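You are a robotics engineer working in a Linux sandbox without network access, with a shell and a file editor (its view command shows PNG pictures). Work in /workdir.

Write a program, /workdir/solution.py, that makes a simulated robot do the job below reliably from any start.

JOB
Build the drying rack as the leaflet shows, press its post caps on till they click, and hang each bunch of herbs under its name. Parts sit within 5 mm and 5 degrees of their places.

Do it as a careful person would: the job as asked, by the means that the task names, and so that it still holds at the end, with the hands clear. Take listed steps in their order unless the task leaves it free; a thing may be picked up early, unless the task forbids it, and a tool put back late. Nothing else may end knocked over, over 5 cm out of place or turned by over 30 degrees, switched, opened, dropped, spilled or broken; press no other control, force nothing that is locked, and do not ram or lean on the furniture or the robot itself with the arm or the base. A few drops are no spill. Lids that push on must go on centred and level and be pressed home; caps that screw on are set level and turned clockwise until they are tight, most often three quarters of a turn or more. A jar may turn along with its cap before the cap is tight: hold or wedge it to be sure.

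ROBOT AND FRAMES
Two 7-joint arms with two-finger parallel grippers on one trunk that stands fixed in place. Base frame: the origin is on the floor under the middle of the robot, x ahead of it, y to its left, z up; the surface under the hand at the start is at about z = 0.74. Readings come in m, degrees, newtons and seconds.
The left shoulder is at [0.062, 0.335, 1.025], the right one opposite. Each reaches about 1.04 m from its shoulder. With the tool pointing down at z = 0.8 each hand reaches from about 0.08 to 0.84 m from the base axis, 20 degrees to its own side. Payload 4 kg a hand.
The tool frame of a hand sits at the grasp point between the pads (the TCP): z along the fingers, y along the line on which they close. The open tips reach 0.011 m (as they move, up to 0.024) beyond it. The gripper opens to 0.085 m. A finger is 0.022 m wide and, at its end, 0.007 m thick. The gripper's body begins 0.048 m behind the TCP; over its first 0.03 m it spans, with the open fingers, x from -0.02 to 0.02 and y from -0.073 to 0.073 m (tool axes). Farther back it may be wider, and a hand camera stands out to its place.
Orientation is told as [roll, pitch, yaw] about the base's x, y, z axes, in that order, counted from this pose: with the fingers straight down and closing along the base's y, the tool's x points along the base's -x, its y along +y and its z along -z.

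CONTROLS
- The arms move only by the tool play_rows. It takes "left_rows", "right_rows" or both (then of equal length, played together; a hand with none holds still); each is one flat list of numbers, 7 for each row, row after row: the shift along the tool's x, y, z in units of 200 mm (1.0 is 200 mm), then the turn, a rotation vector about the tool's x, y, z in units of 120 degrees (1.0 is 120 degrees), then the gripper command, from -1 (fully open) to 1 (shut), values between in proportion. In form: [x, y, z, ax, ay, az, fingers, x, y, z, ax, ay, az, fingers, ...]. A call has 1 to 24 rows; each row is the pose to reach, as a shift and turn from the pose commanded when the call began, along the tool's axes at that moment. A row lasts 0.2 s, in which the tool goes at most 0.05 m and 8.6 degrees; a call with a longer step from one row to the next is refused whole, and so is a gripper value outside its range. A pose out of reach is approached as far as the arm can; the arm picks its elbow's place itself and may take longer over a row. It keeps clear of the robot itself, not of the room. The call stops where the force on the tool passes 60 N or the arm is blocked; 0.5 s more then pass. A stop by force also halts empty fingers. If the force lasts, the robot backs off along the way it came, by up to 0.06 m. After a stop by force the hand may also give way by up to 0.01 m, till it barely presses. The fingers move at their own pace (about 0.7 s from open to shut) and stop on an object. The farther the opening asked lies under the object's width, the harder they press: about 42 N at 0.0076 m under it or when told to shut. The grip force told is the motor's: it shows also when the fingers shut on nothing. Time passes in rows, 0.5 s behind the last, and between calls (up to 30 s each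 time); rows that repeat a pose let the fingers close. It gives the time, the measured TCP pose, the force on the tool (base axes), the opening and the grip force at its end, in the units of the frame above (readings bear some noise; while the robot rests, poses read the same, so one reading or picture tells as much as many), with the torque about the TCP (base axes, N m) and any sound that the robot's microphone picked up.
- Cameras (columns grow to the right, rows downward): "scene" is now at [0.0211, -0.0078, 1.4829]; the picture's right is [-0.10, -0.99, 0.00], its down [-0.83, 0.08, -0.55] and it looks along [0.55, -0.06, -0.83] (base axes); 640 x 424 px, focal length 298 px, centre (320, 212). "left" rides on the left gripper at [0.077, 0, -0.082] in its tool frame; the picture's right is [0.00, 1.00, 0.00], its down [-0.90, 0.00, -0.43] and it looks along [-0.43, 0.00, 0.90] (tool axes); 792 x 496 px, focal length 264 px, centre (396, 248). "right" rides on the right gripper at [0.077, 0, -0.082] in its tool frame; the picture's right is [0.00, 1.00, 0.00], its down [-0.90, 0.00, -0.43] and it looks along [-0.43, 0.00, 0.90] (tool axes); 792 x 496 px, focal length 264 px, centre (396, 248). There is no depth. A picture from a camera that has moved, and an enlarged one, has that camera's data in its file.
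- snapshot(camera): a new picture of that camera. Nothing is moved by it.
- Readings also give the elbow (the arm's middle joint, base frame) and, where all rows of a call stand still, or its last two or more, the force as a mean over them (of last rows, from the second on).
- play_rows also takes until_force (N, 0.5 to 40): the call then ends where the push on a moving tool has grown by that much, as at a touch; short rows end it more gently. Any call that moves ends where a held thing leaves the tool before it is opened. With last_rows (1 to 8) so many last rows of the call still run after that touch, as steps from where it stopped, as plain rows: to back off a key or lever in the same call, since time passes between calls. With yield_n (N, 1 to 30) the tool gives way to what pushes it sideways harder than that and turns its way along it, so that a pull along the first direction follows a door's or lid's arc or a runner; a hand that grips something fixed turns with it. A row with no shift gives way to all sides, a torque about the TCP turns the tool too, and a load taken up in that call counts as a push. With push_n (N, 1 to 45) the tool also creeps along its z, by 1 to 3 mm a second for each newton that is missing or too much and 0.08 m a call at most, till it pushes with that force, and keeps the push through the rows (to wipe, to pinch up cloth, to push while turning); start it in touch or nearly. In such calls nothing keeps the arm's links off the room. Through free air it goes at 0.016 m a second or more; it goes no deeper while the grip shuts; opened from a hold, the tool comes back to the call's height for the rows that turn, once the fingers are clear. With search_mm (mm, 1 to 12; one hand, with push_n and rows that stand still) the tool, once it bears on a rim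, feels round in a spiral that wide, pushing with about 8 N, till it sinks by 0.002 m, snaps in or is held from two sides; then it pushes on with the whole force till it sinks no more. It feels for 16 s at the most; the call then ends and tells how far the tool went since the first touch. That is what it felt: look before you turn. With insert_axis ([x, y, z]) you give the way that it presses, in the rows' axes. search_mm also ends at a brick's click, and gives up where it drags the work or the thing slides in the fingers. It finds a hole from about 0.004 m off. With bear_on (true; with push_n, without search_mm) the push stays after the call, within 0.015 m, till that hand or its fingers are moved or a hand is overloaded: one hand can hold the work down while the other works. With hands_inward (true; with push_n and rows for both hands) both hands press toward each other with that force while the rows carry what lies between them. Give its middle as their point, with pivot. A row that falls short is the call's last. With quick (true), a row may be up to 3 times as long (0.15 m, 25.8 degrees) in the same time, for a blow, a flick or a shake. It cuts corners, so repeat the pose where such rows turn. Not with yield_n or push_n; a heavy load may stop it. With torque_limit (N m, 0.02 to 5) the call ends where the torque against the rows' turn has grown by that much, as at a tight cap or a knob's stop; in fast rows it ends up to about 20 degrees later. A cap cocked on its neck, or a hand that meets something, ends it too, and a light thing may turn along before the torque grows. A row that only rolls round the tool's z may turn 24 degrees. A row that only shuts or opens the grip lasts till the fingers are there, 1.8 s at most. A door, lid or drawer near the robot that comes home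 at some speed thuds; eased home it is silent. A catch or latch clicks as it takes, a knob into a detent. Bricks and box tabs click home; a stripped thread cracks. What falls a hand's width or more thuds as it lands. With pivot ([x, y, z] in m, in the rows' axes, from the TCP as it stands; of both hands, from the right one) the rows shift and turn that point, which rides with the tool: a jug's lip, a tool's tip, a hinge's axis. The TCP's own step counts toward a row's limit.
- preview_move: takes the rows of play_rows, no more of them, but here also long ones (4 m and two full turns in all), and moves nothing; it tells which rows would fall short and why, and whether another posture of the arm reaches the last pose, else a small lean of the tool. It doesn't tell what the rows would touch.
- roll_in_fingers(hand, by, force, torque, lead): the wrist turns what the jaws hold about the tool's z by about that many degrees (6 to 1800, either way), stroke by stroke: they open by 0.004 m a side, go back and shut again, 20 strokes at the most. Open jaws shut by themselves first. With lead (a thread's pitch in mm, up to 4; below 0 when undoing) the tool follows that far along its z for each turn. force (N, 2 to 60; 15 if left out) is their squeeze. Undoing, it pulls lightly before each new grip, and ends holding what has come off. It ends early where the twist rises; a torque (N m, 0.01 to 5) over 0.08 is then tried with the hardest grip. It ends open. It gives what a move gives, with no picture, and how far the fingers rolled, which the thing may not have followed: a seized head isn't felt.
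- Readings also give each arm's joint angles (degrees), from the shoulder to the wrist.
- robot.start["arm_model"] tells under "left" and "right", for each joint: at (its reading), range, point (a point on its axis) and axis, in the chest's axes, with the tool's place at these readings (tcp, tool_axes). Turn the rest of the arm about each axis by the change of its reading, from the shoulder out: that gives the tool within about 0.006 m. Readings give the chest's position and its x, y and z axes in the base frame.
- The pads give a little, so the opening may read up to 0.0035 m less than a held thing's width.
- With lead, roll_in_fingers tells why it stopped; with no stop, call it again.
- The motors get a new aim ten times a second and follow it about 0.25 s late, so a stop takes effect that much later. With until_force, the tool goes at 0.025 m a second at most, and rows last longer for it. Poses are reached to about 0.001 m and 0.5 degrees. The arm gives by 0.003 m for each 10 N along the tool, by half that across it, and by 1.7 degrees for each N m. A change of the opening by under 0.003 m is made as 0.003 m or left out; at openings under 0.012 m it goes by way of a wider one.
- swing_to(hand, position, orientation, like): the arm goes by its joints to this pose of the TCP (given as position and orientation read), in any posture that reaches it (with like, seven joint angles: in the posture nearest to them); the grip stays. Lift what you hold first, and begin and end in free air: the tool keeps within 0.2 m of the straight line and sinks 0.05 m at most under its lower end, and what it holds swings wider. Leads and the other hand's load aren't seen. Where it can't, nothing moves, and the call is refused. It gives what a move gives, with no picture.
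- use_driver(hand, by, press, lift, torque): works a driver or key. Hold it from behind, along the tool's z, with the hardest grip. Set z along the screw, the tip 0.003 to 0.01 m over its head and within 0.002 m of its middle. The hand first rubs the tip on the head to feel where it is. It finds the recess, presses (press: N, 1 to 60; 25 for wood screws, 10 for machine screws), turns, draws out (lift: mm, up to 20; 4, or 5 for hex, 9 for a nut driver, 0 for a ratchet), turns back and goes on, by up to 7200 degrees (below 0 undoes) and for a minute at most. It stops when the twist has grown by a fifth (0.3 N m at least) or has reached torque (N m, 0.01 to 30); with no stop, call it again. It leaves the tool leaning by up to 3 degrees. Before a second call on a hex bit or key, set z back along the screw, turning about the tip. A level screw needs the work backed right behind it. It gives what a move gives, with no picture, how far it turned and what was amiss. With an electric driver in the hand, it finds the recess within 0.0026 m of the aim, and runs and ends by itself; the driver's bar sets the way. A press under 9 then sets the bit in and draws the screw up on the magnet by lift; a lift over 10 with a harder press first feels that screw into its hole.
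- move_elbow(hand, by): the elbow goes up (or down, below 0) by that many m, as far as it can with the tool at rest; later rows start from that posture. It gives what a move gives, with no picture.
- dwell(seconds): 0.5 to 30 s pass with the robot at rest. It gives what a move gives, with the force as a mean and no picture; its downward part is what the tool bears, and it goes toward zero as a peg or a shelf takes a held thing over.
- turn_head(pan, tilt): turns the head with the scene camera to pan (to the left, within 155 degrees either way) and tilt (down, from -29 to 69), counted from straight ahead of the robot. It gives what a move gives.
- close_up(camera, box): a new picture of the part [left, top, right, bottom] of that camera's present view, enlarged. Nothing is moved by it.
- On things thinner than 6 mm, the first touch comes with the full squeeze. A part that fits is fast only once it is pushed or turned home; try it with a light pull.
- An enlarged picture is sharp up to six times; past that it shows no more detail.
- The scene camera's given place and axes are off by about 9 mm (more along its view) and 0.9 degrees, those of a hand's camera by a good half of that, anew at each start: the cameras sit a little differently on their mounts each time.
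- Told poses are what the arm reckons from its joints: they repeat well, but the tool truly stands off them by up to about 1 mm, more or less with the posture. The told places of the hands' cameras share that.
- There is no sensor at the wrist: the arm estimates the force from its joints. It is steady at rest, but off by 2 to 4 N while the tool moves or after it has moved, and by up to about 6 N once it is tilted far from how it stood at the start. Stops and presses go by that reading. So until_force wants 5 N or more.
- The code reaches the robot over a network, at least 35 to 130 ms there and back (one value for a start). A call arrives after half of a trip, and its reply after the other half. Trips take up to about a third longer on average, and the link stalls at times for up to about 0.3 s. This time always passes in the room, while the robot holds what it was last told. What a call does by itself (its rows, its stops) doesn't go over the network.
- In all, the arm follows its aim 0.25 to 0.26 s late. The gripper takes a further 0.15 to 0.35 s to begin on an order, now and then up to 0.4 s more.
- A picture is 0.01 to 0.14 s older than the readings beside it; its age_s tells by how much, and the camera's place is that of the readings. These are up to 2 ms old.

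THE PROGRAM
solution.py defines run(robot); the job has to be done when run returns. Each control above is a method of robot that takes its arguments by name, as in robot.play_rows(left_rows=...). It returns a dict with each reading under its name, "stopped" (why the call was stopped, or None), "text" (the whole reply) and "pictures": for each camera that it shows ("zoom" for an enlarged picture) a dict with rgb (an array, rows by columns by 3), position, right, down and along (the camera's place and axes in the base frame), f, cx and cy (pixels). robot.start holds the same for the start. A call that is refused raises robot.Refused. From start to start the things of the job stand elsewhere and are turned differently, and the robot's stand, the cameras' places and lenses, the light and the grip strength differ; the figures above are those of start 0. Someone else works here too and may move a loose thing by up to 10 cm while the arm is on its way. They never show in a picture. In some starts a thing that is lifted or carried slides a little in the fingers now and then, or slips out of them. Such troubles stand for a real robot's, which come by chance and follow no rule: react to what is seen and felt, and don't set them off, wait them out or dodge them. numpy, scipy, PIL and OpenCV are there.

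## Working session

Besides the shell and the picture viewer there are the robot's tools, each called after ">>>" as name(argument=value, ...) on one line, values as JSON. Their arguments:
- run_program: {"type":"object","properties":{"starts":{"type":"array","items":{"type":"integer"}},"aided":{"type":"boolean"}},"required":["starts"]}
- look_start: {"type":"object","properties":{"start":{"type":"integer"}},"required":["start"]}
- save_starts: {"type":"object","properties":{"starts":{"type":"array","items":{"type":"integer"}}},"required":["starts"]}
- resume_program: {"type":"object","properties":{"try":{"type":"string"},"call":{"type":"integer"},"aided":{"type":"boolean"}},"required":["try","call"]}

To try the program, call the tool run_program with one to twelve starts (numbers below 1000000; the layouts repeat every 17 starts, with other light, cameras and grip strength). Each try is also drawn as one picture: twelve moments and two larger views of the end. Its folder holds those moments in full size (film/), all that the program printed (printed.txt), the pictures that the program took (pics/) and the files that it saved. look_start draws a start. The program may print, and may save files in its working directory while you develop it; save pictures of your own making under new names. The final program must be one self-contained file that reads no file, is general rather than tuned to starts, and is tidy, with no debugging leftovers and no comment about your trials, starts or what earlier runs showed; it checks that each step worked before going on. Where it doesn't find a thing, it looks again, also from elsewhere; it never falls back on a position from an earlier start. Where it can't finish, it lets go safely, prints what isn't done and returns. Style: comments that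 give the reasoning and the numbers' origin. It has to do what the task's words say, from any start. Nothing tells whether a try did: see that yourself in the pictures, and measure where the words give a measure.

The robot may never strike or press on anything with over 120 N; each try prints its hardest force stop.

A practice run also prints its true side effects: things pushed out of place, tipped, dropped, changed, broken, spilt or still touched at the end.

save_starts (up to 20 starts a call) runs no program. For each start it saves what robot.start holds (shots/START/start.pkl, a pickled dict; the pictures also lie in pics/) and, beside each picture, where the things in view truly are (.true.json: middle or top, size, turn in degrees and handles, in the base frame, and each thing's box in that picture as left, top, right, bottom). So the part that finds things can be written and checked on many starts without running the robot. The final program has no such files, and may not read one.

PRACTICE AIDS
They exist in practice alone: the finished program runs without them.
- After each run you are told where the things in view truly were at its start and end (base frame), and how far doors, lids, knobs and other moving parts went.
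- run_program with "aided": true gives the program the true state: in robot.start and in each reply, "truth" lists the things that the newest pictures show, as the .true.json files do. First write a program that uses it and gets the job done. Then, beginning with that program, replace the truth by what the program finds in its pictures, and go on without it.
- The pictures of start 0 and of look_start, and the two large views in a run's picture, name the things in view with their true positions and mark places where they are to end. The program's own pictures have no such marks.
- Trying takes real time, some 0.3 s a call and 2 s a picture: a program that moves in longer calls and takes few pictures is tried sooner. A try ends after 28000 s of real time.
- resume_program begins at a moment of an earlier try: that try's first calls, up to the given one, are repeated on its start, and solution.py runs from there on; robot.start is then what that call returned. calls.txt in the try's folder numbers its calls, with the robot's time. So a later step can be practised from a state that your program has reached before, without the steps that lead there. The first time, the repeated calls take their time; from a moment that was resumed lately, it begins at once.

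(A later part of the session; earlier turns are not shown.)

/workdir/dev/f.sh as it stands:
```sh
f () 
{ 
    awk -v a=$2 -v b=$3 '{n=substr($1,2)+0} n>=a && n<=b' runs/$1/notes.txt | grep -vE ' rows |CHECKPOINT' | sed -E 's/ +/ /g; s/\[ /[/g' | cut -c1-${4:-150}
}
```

>>> resume_program(try="042_start176", call=320)

```text
start 176: the program ran to its end; ended at 755 s after 71 calls; force stops 0; side effects: none; picture: runs/043_start176/film.png
truly, at the start (base frame, m): rack base middle [0.616, -0.056, 0.757], turned -102.0 degrees; rack post middle [0.324, -0.044, 0.75], turned 89.0 degrees; drying screen middle [0.553, 0.183, 0.748], turned -1.0 degrees; wooden key middle [0.36, -0.526, 0.746], turned -131.0 degrees; wooden key middle [0.458, -0.489, 0.746], turned -179.0 degrees; rack post middle [0.405, -0.038, 0.75], turned 82.0 degrees; drying screen middle [0.706, 0.33, 0.748], turned -8.0 degrees; wooden key middle [0.497, -0.585, 0.746], turned -139.0 degrees; wooden key middle [0.565, -0.538, 0.746], turned -8.0 degrees; lavender bunch middle [0.63, -0.332, 0.752], turned -89.0 degrees; marigold bunch middle [0.447, -0.25, 0.752], turned -90.0 degrees; mint bunch middle [0.564, -0.423, 0.752], turned -118.0 degrees; rose bunch middle [0.39, -0.4, 0.752], turned -75.0 degrees; chamomile bunch middle [0.639, -0.275, 0.752], turned -92.0 degrees; cornflower bunch middle [0.399, -0.304, 0.752], turned -86.0 degrees; peg rail middle [0.481, -0.05, 0.749], turned -90.0 degrees
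truly, at the end (base frame, m): rack base middle [0.616, -0.056, 0.757], turned -102.0 degrees; rack post middle [0.588, -0.188, 0.879], turned 78.0 degrees; drying screen middle [0.617, -0.056, 0.852], turned -102.0 degrees; wooden key middle [0.583, -0.186, 0.838], turned -103.0 degrees; wooden key middle [0.641, 0.078, 0.796], turned -103.0 degrees; rack post middle [0.645, 0.076, 0.879], turned 78.0 degrees; drying screen middle [0.617, -0.055, 0.81], turned -103.0 degrees; wooden key middle [0.583, -0.186, 0.796], turned -103.0 degrees; wooden key middle [0.641, 0.077, 0.838], turned -103.0 degrees; lavender bunch middle [0.63, -0.332, 0.752], turned -89.0 degrees; marigold bunch middle [0.447, -0.25, 0.752], turned -90.0 degrees; mint bunch middle [0.564, -0.423, 0.752], turned -118.0 degrees; rose bunch middle [0.39, -0.4, 0.752], turned -75.0 degrees; chamomile bunch middle [0.639, -0.275, 0.752], turned -92.0 degrees; cornflower bunch middle [0.399, -0.304, 0.752], turned -86.0 degrees; peg rail middle [0.598, -0.051, 0.994], turned -102.0 degrees
real 227 cpu 24 calls 71 {'t': 755.1, 'pics': 19, 'base': 320}
```

```bash
cd /workdir; cut -c1-150 runs/043_start176/notes.txt | grep -v "measure\|aim\|others" | head -40
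```

```text
[320 0s] CHECKPOINT 8
[320 0s] rows right 2 to [-16.92  36.35 -56.    88.08  18.58  62.61  51.62] strain 0.24 0.09
[323 618s] rail [0.64 0.46 0.25 0.2  0.2 ]
[323 618s] tips right 0.71 [ 0.34 -0.25 -0.91]
[324 625s] rows right 3 to [ 19.96  50.28 -39.63  89.93  63.8   64.67  57.74] strain 0.33 0.28
[325 628s] drag rail [ 0.56 -0.06  0.75] [array([-0.05,  0.04,  0.  ])]
[328 636s] dragged [ 4.2 -2.7 11.6] [-42.6   31.89   6.72]
[329 638s] rows right 3 to [-11.32  42.17 -50.8   75.1   19.47  68.51  55.27] strain 0.24 0.07
[332 643s] rail [0.67 0.19 0.19 0.19]
[332 643s] rows right 3 to [ 27.93  40.89 -42.08 107.34  72.25  58.53  57.26] strain 0.18 0.11
[334 648s] lettering 0.09
[334 648s] CHECKPOINT 8
[334 648s] aside rail 18 5.66 [0.43 0.01 0.75]
[334 648s] rows right 3 to [-34.73   1.7    1.65  98.58  -0.05  79.73  -8.6 ] strain 0.0 0.0
[336 660s] rows left 3 to [ 31.94  45.04 -13.27  76.69  10.86  59.49  54.34] strain 0.25 0.26
[339 667s] confirm rail 0.68 0.82 172 [-0.57 -0.7  -0.69  0.   -0.06 -0.01]
[342 675s] took rail 18.3 22.8 [ 2.  -0.2 -0.5]
[343 675s] confirm rail 0.64 0.72 152 [ 0.18 -0.31 -0.03  0.02 -0.11 -0.05]
[344 677s] swing left 3 [ 31.6  47.  -13.6  78.8  11.8  55.3  53.3] to [ 44.06  49.23 -32.03 110.82  84.36  69.06 -61.59] 0.64
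[353 696s] confirm rail 0.92 0.87 258 [-0.21 -3.65  1.01  0.02 -0.05 -0.38]
[353 696s] CHECKPOINT 8
[353 696s] fill the rail right 1.64 [0.43 0.01 0.75]
[353 696s] rows left 2 to [-40.6    1.88  -4.35  98.4    0.14  79.72  -8.79] strain 0.0 0.02
[354 701s] rows right 3 to [ 24.28  38.49  -9.23  94.64 -12.71  44.51 -94.17] strain 0.15 0.15
[357 706s] confirm rail 0.96 0.96 242 [ 0.32  1.25 -0.11  0.01  0.02  0.02]
[360 713s] took rail 23.9 30.2 [-0.1  0.3  0.6]
[361 713s] confirm rail 0.92 0.96 269 [-0.11  0.04  0.1   0.03  0.04  0.05]
[362 715s] CHECKPOINT 8
[362 715s] rows right 3 to [  20.39   37.43    2.15   48.76  -14.06   85.85 -120.95] strain 0.06 0.06
[363 718s] rows left 2 to [ 20.99  12.1  -46.83 123.83 101.01  49.28 -41.13] strain 0.13 0.01
[366 727s] watch 56 [-0.36  0.82 -0.44]
[367 727s] rack 0 0.68 666 [-1.24 -0.04 -0.24  0.1   0.01  0.08]
[382 746s] pushed 17.0 18.04 [-0.7  1.1  0.2]
[384 746s] reach 19.0 18.61 [  0.55  -0.81 -18.61  -1.04  -0.48 -16.46]
[385 750s] pushed -2.0 -1.07 [1.3 0.7 2.9]
[387 750s] reach 0.0 -0.08 [ 0.29 -0.72  0.08 -1.21 -0.4   0.21]
[391 755s] holds the rail 0.8 521 0.76 [-0.73  0.35 -0.12  0.43  0.03  0.3 ]
[391 755s] CHECKPOINT 9
```

```bash
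cd /workdir && ls runs | tail -20 && cat runs/042_start177/notes.txt | head -150
```

```text
041_start161
041_start162
041_start163
041_start164
041_start165
041_start166
041_start167
042_start168
042_start169
042_start170
042_start171
042_start172
042_start173
042_start174
042_start175
042_start176
042_start177
042_start178
042_start179
043_start176
[0 0s] CHECKPOINT 0
[2 1s] swing right 2 [   4.2   35.    46.    73.6  -24.8   81.3 -139.9] to [  55.31   36.49   86.95   82.33  -36.56   94.35 -152.3 ] 0.69
[5 6s] swing left 2 [ 43.2  20.4  -3.7  81.4   1.4  78.2 133.1] to [-32.6   28.28 -61.34  79.78  24.63  86.13 152.64] 0.27
[9 12s] rows right 2 to [ 40.13  18.78  38.29  90.15 -11.77  50.23  -0.32] strain 0.09 0.02
[12 19s] rows left 2 to [ -2.94  17.24 -16.22  89.58  12.63  49.79 -17.69] strain 0.02 0.0
[15 27s] pads 0.91 102 [-2.21 -1.02  5.77]
[15 27s] pads 1.0 108 [ 5.87  1.49 -1.38]
[15 27s] rough right [-1.34  4.59  3.8  -0.06 -0.11 -0.09]
[15 27s] rough left [ 2.47 -0.38 -5.87 -0.44 -0.75 -0.03]
[15 27s] camera right [-1.42  3.88  4.38 -0.15 -0.09 -0.14] [0.79 0.76 0.67]
[15 27s] camera left [ 2.61 -0.6  -6.49 -0.51 -0.8   0.01] [0.79 0.76 0.67]
[15 27s] screen [0.75 0.63 0.22 0.16]
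[15 27s] base [0.81 0.48 0.14]
[15 27s] rail [0.84 0.84 0.84]
[15 27s] post [0.69 0.65 0.39 0.38]
[15 27s] bunch [0.86 0.84 0.83 0.82 0.82 0.78 0.03 0.03]
[15 27s] key [0.93 0.89 0.86 0.85 0.21 0.19]
[15 27s] cap [0.89 0.87 0.3  0.26]
[15 27s] camera right [-1.44  3.46  4.62 -0.18 -0.09 -0.14] [0.77 0.68 0.8  0.82 0.79 0.56]
[15 27s] camera left [ 2.75 -0.64 -6.84 -0.51 -0.82  0.02] [0.77 0.68 0.8  0.82 0.79 0.56]
[15 27s] rows left 2 to [-31.7    1.58   4.86  98.68  -0.13  79.75  -8.44] strain 0.0 0.0
[16 57s] rows right 2 to [ 40.41  43.34   1.41  87.4   36.72  32.25 108.33] strain 0.18 0.13
[19 65s] lettering 1.18
[19 65s] path 8 [ 0.65 -0.01] -93.59 ['rail']
[19 65s] rows right 2 to [13.76  0.78 51.61 99.77 -0.62 79.75 -7.02] strain 0.16 0.02
[21 73s] rows left 2 to [ 15.65  54.47 -28.83  64.    18.98  62.31  49.8 ] strain 0.41 0.35
[24 80s] confirm rail 0.94 0.94 234 [-0.29  0.43  0.43  0.01 -0.12 -0.03]
[27 87s] took rail 24.1 42.1 [-0.6 -0.6  0.1]
[28 87s] confirm rail 0.92 0.91 187 [-0.19  0.27  0.05  0.02 -0.03  0.02]
[29 89s] path 8 [ 0.65 -0.01] -93.59 []
[29 89s] rows left 2 to [-31.93   1.58   4.62  98.67  -0.13  79.75  -8.45] strain 0.0 0.0
[30 95s] rows right 2 to [ 28.39  52.59  24.68  61.18 -19.33  62.75  -9.6 ] strain 0.41 0.33
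[33 100s] others 41.6 [48.14 28.05 22.88 18.74 17.95]
[33 100s] confirm base 0.89 0.77 208 [ 0.98 -0.08  0.37 -0.11 -0.09  0.01]
[36 108s] took base 43.9 42.9 [-1.2 -0.2  1.8]
[37 108s] confirm base 0.91 0.82 204 [ 0.38  0.28  0.58 -0.14  0.08 -0.1 ]
[40 115s] rows right 2 to [ 42.48  28.06  -5.43  98.54  39.25  39.42 104.47] strain 0.02 0.02
[44 124s] rack 0 0.86 198 [ 1.54  1.12 -1.4  -0.21 -0.25 -0.07]
[44 124s] fill the left post right 2.89 [ 0.45 -0.01  0.75]
[44 124s] rows right 2 to [ -0.8   39.18 -27.54 110.53 -26.5   26.54  95.54] strain 0.36 0.13
[47 131s] others 21.67 [21.78 20.53 20.39 20.2  20.05]
[47 131s] confirm post 0.92 0.97 72 [-0.15 -0.72  0.66 -0.06 -0.01  0.  ]
[51 140s] took post 20.1 42.8 [ 0.2 -0.1 -0.2]
[52 140s] others 25.37 [25.37 22.81 22.64 22.15 21.95]
[52 140s] confirm post 0.9 0.86 63 [-0.35  0.66  1.27 -0.    0.02  0.  ]
[53 143s] CHECKPOINT 0
[53 143s] aside rail 27 6.24 [0.65 0.5  0.75]
[53 143s] rows right 2 to [-9.34  1.13 27.88 99.25 -0.54 79.75 -7.67] strain 0.05 0.0
[54 149s] rows left 2 to [-22.73  50.1   -6.17  73.56   2.77  49.55  18.33] strain 0.25 0.24
[60 161s] confirm rail 0.95 0.94 238 [ 0.68  0.84  0.45 -0.   -0.08  0.03]
[60 161s] CHECKPOINT 0
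[60 161s] rows left 2 to [-31.61   1.57   4.95  98.68  -0.13  79.75  -8.44] strain 0.0 0.0
[61 165s] rows right 2 to [ 15.87  54.84  -0.29  68.78 -72.98  57.88 -66.68] strain 0.38 0.38
[62 169s] rows left 2 to [ 19.07  31.92 -27.79 126.23 111.12  45.41  39.89] strain 0.09 0.05
[65 179s] watch 70 [-0.08  0.95 -0.29]
[66 179s] rack 0 0.84 196 [-1.85 -1.2   0.98  0.07  0.03 -0.07]
[68 179s] measure 2 0.84 0.64 74 [ 3.85 -0.19  4.93  0.28  0.96  0.31] [-0.42 -1.19  2.44 -0.1   0.01 -0.62] [-1.17  1.03  0.67]
[72 184s] measure 2 0.84 0.64 91 [-1.3   0.05  0.4  -0.32  0.04 -0.18] [-1.26  0.21 -0.3   0.05  0.01 -0.09] [-0.17  0.74  0.29]
[72 184s] aim 12.0 [-0.21  0.52 -1.45]
[76 188s] measure 2 0.87 0.72 97 [-0.35 -0.01  0.04 -0.12 -0.03 -0.06] [ 0.07 -0.02  0.12 -0.02 -0.01 -0.02] [-0.23  1.19  1.04]
[76 188s] aim 4.0 [ 0.05 -1.29 -0.8 ]
[79 191s] measure 2 0.91 0.66 95 [ 0.07  0.02  0.03 -0.14 -0.02 -0.09] [-0.22  0.04 -0.07 -0.    0.01  0.  ] [-0.15  1.19  1.07]
[79 191s] aim 4.0 [ 0.2   0.44 -0.12]
[81 197s] pushed 20.0 19.66 [ 1.1 -4.3 -1.6]
[83 197s] measure 2 0.91 0.74 138 [ 0.25 -0.04  0.18  0.1   0.01  0.08] [-0.23  0.41 -0.09 -0.01  0.01  0.49] [-0.13  1.14  1.09]
[83 197s] reach 22.0 19.02 [  0.04  -0.09 -19.02]
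[84 202s] pushed -2.0 -1.58 [-0.5 -2.4  1.3]
[86 202s] measure 2 0.9 0.79 168 [-0.04 -0.1   0.02 -0.02  0.02  0.11] [ 0.25 -0.25 -0.17 -0.01 -0.02  0.17] [-0.28  1.03  1.14]
[86 202s] reach 0.0 -0.65 [ 0.15 -0.05  0.65]
[90 206s] holds the left post 0.93 190 0.77 [-0.06 -0.11 -0.51 -0.07  0.09 -0.65]
[90 206s] CHECKPOINT 1
[90 206s] fill the right post right 2.34 [ 0.49 -0.02  0.75]
[90 206s] rows left 2 to [-29.53   1.52   7.1   98.74  -0.19  79.75  -8.36] strain 0.0 0.0
[92 215s] rows right 2 to [  1.94  40.45 -21.1  104.32 -29.98  31.07  97.29] strain 0.24 0.18
[96 224s] others 31.68 [30.57 29.63 29.12 28.18 27.45]
[96 224s] confirm post 0.97 0.97 72 [-0.41 -0.89 -0.23 -0.14  0.    0.  ]
[99 233s] took post 20.1 42.6 [ 0.7 -1.2  0.3]
[100 233s] others 26.35 [26.35 24.03 22.67 22.61 22.46]
[100 233s] confirm post 0.94 0.89 63 [-0.11  0.87  2.01  0.06 -0.    0.  ]
[101 235s] CHECKPOINT 1
[101 235s] rows right 3 to [ -5.13  50.29   9.01  79.23 -68.34  79.9  -50.69] strain 0.3 0.3
[103 243s] rows left 3 to [ 36.46  43.48 -33.48 102.09  98.47  50.53  60.21] strain 0.2 0.18
[105 252s] watch 70 [ 0.17  0.94 -0.29]
[106 252s] rack 0 0.74 239 [-0.21 -0.22 -0.4   0.07  0.03  0.01]
[108 252s] measure 2 0.86 0.49 70 [0.14 0.15 0.66 0.48 0.05 0.21] [0.12 0.65 0.24 0.03 0.   0.16] [-0.06  1.19 -0.2 ]
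[111 256s] measure 2 0.84 0.69 94 [-0.6   0.01  0.06  0.05 -0.01  0.02] [ 0.13 -0.33 -0.    0.01 -0.03  0.08] [-0.04  1.43 -0.08]
[111 256s] aim 12.0 [-0.39 -0.03 -1.02]
[116 261s] measure 2 0.88 0.68 102 [-0.51  0.03 -0.26 -0.2  -0.04 -0.13] [-0.37  0.39  0.19 -0.04 -0.    0.19] [0.24 1.75 0.36]
[116 261s] aim 4.0 [-0.07  0.77  0.25]
[118 267s] pushed 20.0 20.0 [-0.8 -3.2 -1.1]
[120 267s] measure 2 0.93 0.65 124 [0.   0.02 0.   0.14 0.02 0.06] [-0.   -0.06 -0.07 -0.02  0.01  0.04] [0.18 1.65 0.34]
[120 267s] reach 22.0 20.43 [  0.17  -0.22 -20.43]
[121 272s] pushed -2.0 0.97 [-1.  -4.5  5. ]
[123 272s] measure 2 0.9 0.62 176 [ 1.06  0.01  0.68 -0.13  0.01 -0.04] [-0.65  0.04  0.29 -0.03  0.07 -0.37] [0.3  1.11 0.1 ]
[123 272s] reach 0.0 -0.28 [0.04 0.22 0.28]
[127 277s] holds the right post 0.92 192 0.7 [ 0.04 -0.07 -0.41 -0.07  0.04  0.7 ]
[127 277s] CHECKPOINT 2
[127 277s] fill the lower left key right 1.83 [ 0.46 -0.46  0.75]
[127 277s] rows left 3 to [-31.14   1.56   5.43  98.69  -0.15  79.75  -8.42] strain 0.0 0.0
[129 286s] rows right 2 to [ 5.79 51.93 10.67 73.44 10.27 79.05 35.19] strain 0.27 0.26
[132 292s] confirm key 0.97 0.94 119 [-0.91  2.7  -0.86 -0.07 -0.01  0.01]
[135 299s] took key 20.1 42.2 [ 1.9 -0.8  0.8]
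[136 299s] confirm key 0.93 0.87 113 [-0.11  1.86 -0.23 -0.01 -0.01  0.06]
[137 301s] CHECKPOINT 2
[137 301s] rows right 3 to [ 47.3   53.62 -15.92  75.46  54.62  49.72  83.97] strain 0.62 0.62
[138 306s] rows left 2 to [-15.56  41.72  -0.3   90.34 -55.73  62.67 -57.13] strain 0.09 0.09
[139 310s] watch 23 [ 0.9   0.33 -0.28]
[140 310s] rack 0 0.77 367 [-1.35 -1.16 -1.33 -0.06  0.04 -0.15]
[142 310s] measure 2 0.75 0.69 348 [ 1.05 -0.37 -1.05 -0.43  0.3   0.3 ] [ 1.64  1.11 -2.35  0.1  -0.06 -0.16] [ 0.46 -0.08  1.65]
[146 317s] measure 2 0.8 0.76 382 [-0.33 -0.02  0.51 -0.37  0.02  0.19] [ 0.04  0.44  0.1   0.01 -0.02  0.03] [ 0.83 -0.11  1.7 ]
[146 317s] aim 12.0 [-0.5   0.08 -0.12]
[149 324s] pushed 33.0 32.89 [ 0.4 -0.8 -0.7]
[151 324s] measure 2 0.8 0.77 370 [-0.13 -0.12  0.02 -0.69 -0.59 -0.19] [-0.08 -0.05 -0.09 -0.11  0.08  0.13] [0.97 0.   1.61]
[151 324s] reach 35.0 31.79 [31.64 -3.15 -0.46]
[152 332s] pushed -2.0 -0.9 [-3.1 -2.8 -2. ]
[154 332s] measure 2 0.66 0.69 343 [ 0.31  0.12 -0.41  0.87  0.66  0.38] [-0.11  1.18 -1.06 -0.48 -0.19 -0.47] [ 0.85 -0.11  1.91]
[154 332s] reach 0.0 1.05 [ 1.05  0.08 -1.29]
[158 337s] holds the lower left key 0.81 197 0.85 [-0.15 -1.33 -0.26  2.51  1.14 -0.01]
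[158 337s] CHECKPOINT 3
[158 337s] fill the lower right key right 0.76 [ 0.64 -0.44  0.75]
[158 337s] rows left 2 to [-30.68   1.55   5.91  98.7   -0.16  79.75  -8.41] strain 0.0 0.0
[159 341s] rows right 3 to [  7.02  34.65   2.64 113.2   62.91  22.25  76.41] strain 0.43 0.15
[162 346s] confirm key 0.94 0.87 119 [ 1.3   1.7  -0.17 -0.03  0.    0.02]
[165 353s] took key 20.1 42.6 [-0.7 -0.1 -1.2]
[166 353s] confirm key 0.94 0.87 100 [-0.21  1.71 -0.37 -0.1  -0.02 -0.19]
[167 355s] CHECKPOINT 3
[167 355s] rows right 3 to [ 32.31  34.64  -2.44 120.38  87.66  19.68  57.93] strain 0.11 0.09
[168 358s] rows left 3 to [  7.47  40.95 -13.27  94.62 -63.3   34.54 -70.94] strain 0.09 0.08
[169 363s] watch 23 [ 0.9   0.34 -0.28]
[170 363s] rack 0 0.86 184 [-2.24 -1.11  1.71  0.57  0.09  0.14]
[172 363s] shifted 122.39 137.51
[172 363s] measure 2 0.76 0.79 325 [ 0.52  0.07 -1.1  -0.19  0.53  0.66] [0.54 0.83 0.64 0.54 0.02 0.34] [1.05 2.01 2.28]
[176 373s] measure 2 0.76 0.82 363 [-0.61 -0.25  0.94 -1.04 -0.17  0.38] [-0.11  0.16 -0.38 -0.03 -0.03  0.1 ] [1.62 2.17 2.36]
[176 373s] aim 12.0 [-0.65 -0.07 -0.08]
[178 379s] pushed 33.0 33.06 [-1.7 -0.1 -0.8]
[180 379s] measure 2 0.82 0.83 374 [ 0.01  0.04  0.14 -0.46 -0.31  0.25] [-0.12  0.06  0.14  0.11  0.    0.22] [1.91 2.38 2.36]
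[180 379s] reach 35.0 32.57 [32.48 -2.39  0.31]
[181 386s] pushed -2.0 -0.87 [-6.  -0.4  1.7]
[183 386s] measure 2 0.73 0.69 360 [0.06 0.16 0.1  0.93 0.88 0.56] [ 0.38  1.27 -2.07 -0.63 -0.33 -0.07] [1.51 2.2  2.28]
[183 386s] reach 0.0 0.84 [ 0.9   0.85 -0.94]
[187 392s] holds the lower right key 0.85 196 0.85 [ 0.36 -1.36  0.5   1.89  1.99 -0.57]
[187 392s] CHECKPOINT 4
[187 392s] fill the lower screen left 3.01 [0.62 0.38 0.75]
[187 392s] rows right 2 to [-11.29   1.17  25.87  99.2   -0.52  79.75  -7.73] strain 0.04 0.02
[189 400s] rows left 3 to [ -0.57  34.4   -0.22 101.28   2.48  29.38  -6.21] strain 0.15 0.15
[192 406s] others 45.91 [47.05 32.57 32.32 32.16 30.8 ]
[192 406s] confirm screen 0.87 0.83 150 [-0.23 -0.08 -0.68  0.01 -0.03 -0.03]
[195 414s] took screen 7.9 42.2 [-2.5 -0.4 -0.9]
[196 414s] confirm screen 0.91 0.82 135 [ 0.1  -0.15 -0.06  0.02 -0.04 -0.13]
[197 416s] CHECKPOINT 4
```

```bash
cd /workdir && . dev/f.sh; f 042_start177 290 400 170; echo; f 042_start174 295 400 170
```

```text
[292 608s] measure 2 0.78 0.93 202 [-0.02 -0.08 -0.24 -0.49 0.4 0.12] [0.42 0.43 -0.26 0.02 -0.16 -0.02] [-0.75 -0.54 4.08]
[292 608s] aim 12.0 [0.56 -0.03 -0.04]
[294 614s] pushed 33.0 33.02 [-0.8 0.2 -0.5]
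[296 614s] measure 2 0.85 0.97 178 [0.19 0.03 -0. -0.16 -0.26 -0.2 ] [0.03 0.01 0.21 -0.03 0.02 0.03] [-0.73 -0.5 4.32]
[296 614s] reach 35.0 32.6 [32.44 -3.2 -0.46]
[297 621s] pushed -2.0 -1.48 [-2.2 1.4 -1.5]
[299 621s] measure 2 0.78 0.88 118 [0.14 0.09 -0.54 1.2 0.65 1.03] [-0.37 2.1 -0.92 -0.52 -0.03 0.17] [-0.75 -0.32 4.26]
[299 621s] reach 0.0 0.92 [1.04 1.48 -1.85]
[303 626s] holds the upper right key 0.87 197 0.98 [-0.03 -0.99 1.03 2.36 1.43 -0.61]
[303 626s] fill the upper screen left 5.41 [0.68 0.23 0.75]
[308 642s] others 55.1 [55.05 42.1 40.35 40.23 34.49]
[308 642s] confirm screen 0.9 0.85 150 [0.04 0.04 -0.32 0. -0.05 -0. ]
[313 649s] others 54.33 [62.84 45.31 43.81 43.63 37.23]
[313 649s] confirm screen 0.91 0.87 181 [-0.45 -0.39 0.41 -0.19 -0. 0.11]
[313 649s] TROUBLE the fingers met something on their way to the screen
[313 649s] fill the upper screen left 8.6 [0.68 0.23 0.75]
[316 652s] confirm screen 0.9 0.86 181 [0.28 0.1 0.09 -0.02 -0.01 -0.01]
[321 658s] confirm screen 0.93 0.92 180 [0.04 -0.29 -0.3 -0.01 -0.04 -0.08]
[321 658s] TROUBLE the fingers met something on their way to the screen
[321 658s] fill the upper screen left 12.11 [0.68 0.23 0.75]
[324 661s] confirm screen 0.91 0.88 181 [-0.25 0.19 0.38 -0. -0.04 0.01]
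[329 667s] confirm screen 0.94 0.94 181 [0.05 0.11 -0.34 -0. 0.01 0.03]
[329 667s] TROUBLE the fingers met something on their way to the screen
[329 667s] aside screen 46 7.56 [0.51 0.02 0.75]
[332 698s] confirm screen 0.95 0.95 140 [0.17 0.2 -0.1 0.02 -0.01 -0. ]
[336 706s] took screen 7.9 43.3 [-1.6 0.7 0. ]
[337 706s] confirm screen 0.95 0.91 132 [-0.16 0.5 0.03 0.02 0.01 0.06]
[344 724s] confirm screen 0.98 0.97 144 [-0.2 0.14 0.05 0.02 0. -0.23]
[344 724s] fill the upper screen right 1.96 [0.51 0.02 0.75]
[348 735s] confirm screen 0.9 0.86 145 [1. -0.87 -0.68 -0.03 0.02 0.04]
[352 742s] took screen 7.9 42.3 [0.4 -1.3 0.4]
[353 742s] confirm screen 0.95 0.9 115 [-0.31 0.84 -0.18 0.03 0.01 0.05]
[358 760s] watch 60 [0.33 0.84 -0.43]
[359 760s] rack 0 0.78 497 [-2.43 1.12 2.55 0.58 0.15 -1.16]
[361 760s] measure 2 0.68 0.71 91 [-0.25 -0.35 -0.42 0.03 -0.06 0.01] [-1.28 -2.7 2.27 0.46 0.12 -1.48] [-0.87 1.63 -1.11]
[364 766s] measure 2 0.73 0.79 67 [0.08 0.06 -0.03 0.1 0.02 -0.01] [-0.8 0.67 -0.37 0.01 0.02 -0. ] [-1.23 0.64 -0.55]
[364 766s] aim 12.0 [0.4 0.79 -0.02 0.09 0.82 -0.8 ]
[371 773s] measure 2 0.73 0.86 56 [-0.02 0.03 0.17 -0.05 0.03 -0.03] [0.42 0.27 0.45 -0.02 0.03 0.11] [-1.13 0.67 -0.32]
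[371 773s] aim 4.0 [-0.55 -0.44 0.11 -1.09 -0.38 0.61]
[378 781s] measure 2 0.73 0.85 53 [-0.05 0.05 -0.19 0.13 -0.01 0.01] [-0.02 -0.03 -0.16 -0. 0.01 0.08] [-1.16 0.6 -0.29]
[378 781s] aim 4.0 [0.71 0.08 -0.16 0.56 0.09 0.21]
[381 792s] pushed 126.0 126.44 [-0.7 -1.4 -0.3]
[383 792s] measure 2 0.7 0.63 41 [0.05 -0.04 0.02 -0.02 -0.03 0.03] [0.15 -0.13 0.24 0. 0.01 -0.01] [-1.08 0.62 -0.35]
[383 792s] reach 128.0 126.23 [-0.78 0.55 -126.23 -0.81 0.56 -126.05]
[385 801s] pushed -2.0 -1.6 [1.4 -0.5 -0.4]
[387 801s] measure 2 0.72 0.81 47 [0.03 0.04 0.17 -0.11 -0.03 -0.04] [-0.18 -0.03 -0.16 -0. 0. 0.05] [-1.18 0.55 -0.47]
[387 801s] reach 0.0 -0.59 [-0.48 0.14 0.83 -0.2 0.11 0.59]
[391 806s] holds the upper screen 0.71 329 0.74 [0.01 0.13 -0.75 0.16 0.19 0.07]
[391 806s] aside rail 61 8.52 [0.53 0.29 0.75]
[396 837s] confirm rail 0.95 0.94 235 [0.11 0.07 -0.08 -0. -0.03 -0.01]
[399 844s] took rail 24.1 42.0 [-2. 1. 0.3]
[400 844s] confirm rail 0.95 0.97 183 [-0.07 0.26 0.19 0.02 -0.03 -0.06]

[297 597s] holds the upper right key 0.78 148 0.97 [0.02 -0.21 -1.11 2.19 0.17 -0.14]
[297 597s] fill the upper screen left 3.09 [0.62 0.14 0.75]
[299 606s] swing left 3 [47.7 39.5 21.5 127.7 -145. 58.4 76. ] to [3.4 65.51 -30.04 39.56 21.19 93.07 154.86] 0.74
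[306 622s] confirm screen 0.96 0.95 143 [0.82 -0.35 -0.05 -0.02 -0.01 0.02]
[314 634s] took screen 0.0 24.5 [0.5 -2.1 17.7]
[317 640s] TROUBLE the left arm was held up on its way
[320 645s] rack 0 0.75 450 [1.84 -0.9 -0.68 0.62 0.01 -0.51]
[320 645s] fill the upper screen right 3.32 [0.62 0.14 0.75]
[326 662s] others -26.29 [-16.27 -16.43 -17.49 -20.17 -21.05]
[326 662s] others -16.27 []
[326 662s] confirm screen 0.14 0.28 135 [-101.46 0.62 -0.04 0.11 0.03 -2.65]
[326 662s] TROUBLE the screen is not where it lay
[330 678s] screen [0.73]
[330 678s] fill the upper screen left 1.74 [0.59 0.19 0.75]
[333 683s] confirm screen 0.9 0.9 143 [-0.29 0.02 0.1 -0. 0.02 0.09]
[336 689s] took screen 7.9 35.1 [-2.2 -0.9 -0.3]
[337 689s] confirm screen 0.96 0.95 103 [0.14 -0.27 -0.27 -0.02 -0.03 0.06]
[342 706s] watch 58 [-0.22 0.93 -0.29]
[343 706s] rack 0 0.65 378 [-2.21 3.59 1.35 0.11 0.16 -0.17]
[345 706s] measure 2 0.69 0.75 105 [0.49 0.04 -0.14 -0.19 -0.03 -0.17] [0.7 0.63 0.06 -0.06 0.19 0.31] [-0.71 -1.35 -2.41]
[352 716s] measure 2 0.66 0.83 84 [0.01 0.04 -0.12 -0.08 -0.01 -0.02] [-0.13 0.23 -0.02 -0.02 0.07 0.06] [-0.62 -1.41 -2.25]
[352 716s] aim 12.0 [-1.28 0.83 -0.16 0.5 0.88 -0.03]
[359 724s] measure 2 0.67 0.78 65 [0.02 -0.03 0.12 0.02 0. 0.01] [0.03 0.19 0.15 -0. -0.05 0. ] [-0.68 -1.41 -2.21]
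[359 724s] aim 4.0 [0.87 -0.11 0.19 0.21 -0.14 -0.35]
[362 736s] pushed 126.0 126.26 [0.1 0.8 -0.1]
[364 736s] measure 2 0.68 0.78 55 [-0.05 0. 0.11 0.03 0.04 0.06] [-0.03 -0.42 -0.2 0.02 -0.03 0.07] [-0.57 -1.47 -2.54]
[364 736s] reach 128.0 126.4 [-0.66 -0.14 -125.74 -0.81 -0.14 -126.4 ]
[366 744s] pushed -2.0 -1.24 [-2.9 0.6 4. ]
[368 744s] measure 2 0.72 0.74 47 [0.18 0.14 0.38 0.36 -0.13 -0.02] [-0.23 -0.14 -0.04 -0.01 0.01 -0.02] [-0.42 -1.42 -2.82]
[368 744s] reach 0.0 -0.81 [-0.73 0.46 1.1 -1.39 0.44 0.81]
[372 749s] holds the upper screen 0.7 357 0.71 [0.44 1.4 -0.81 0.31 -0.06 0.04]
[372 749s] fill the rail right 1.85 [0.48 -0.08 0.75]
[376 761s] confirm rail 0.93 0.95 241 [-0.18 -0.07 0.02 -0.01 -0.04 0.03]
[379 768s] took rail 24.0 34.8 [0.1 0.7 -0.3]
[380 768s] confirm rail 0.92 0.94 280 [-0.19 0.47 0.07 -0.01 0.03 -0.05]
[385 786s] watch 57 [-0.37 0.82 -0.44]
[386 786s] rack 0 0.63 655 [1.25 0.24 -0.66 0.1 -0.2 -0.31]
[388 786s] measure 2 0.79 0.82 73 [0.04 0.09 0.09 0.05 0.07 -0.08] [-2.08 0.28 -0.27 -0. -0. -0.24] [-0.23 0.9 1.21]
[391 792s] measure 2 0.8 0.9 68 [0.01 0.01 0. -0.02 -0.02 0. ] [-0.09 0.09 0.08 -0. 0. -0.12] [-0.18 0.8 1.33]
[391 792s] aim 12.0 [-0.07 0.04 -0.37 -0.16 0.04 0.18]
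[393 799s] pushed 17.0 17.14 [0. -0.5 -0.2]
[395 799s] measure 2 0.81 0.88 43 [0. -0.01 0.01 0. 0. -0. ] [-0.11 -0.06 -0.21 0.01 -0. -0.06] [-0.2 0.72 1.49]
[395 799s] reach 19.0 16.83 [0.19 0.07 -16.83 -0.1 0.06 -16.34]
[396 804s] pushed -2.0 -1.16 [0.1 -0.5 2.7]
[398 804s] measure 2 0.79 0.77 48 [-0.01 -0.02 -0.05 0.1 -0.04 -0.03] [0.54 -0.64 0.04 0. -0.03 0.06] [-0.15 0.71 1.28]
[398 804s] reach 0.0 -0.02 [0.43 0.06 0.02 0.05 0.05 0.09]
```

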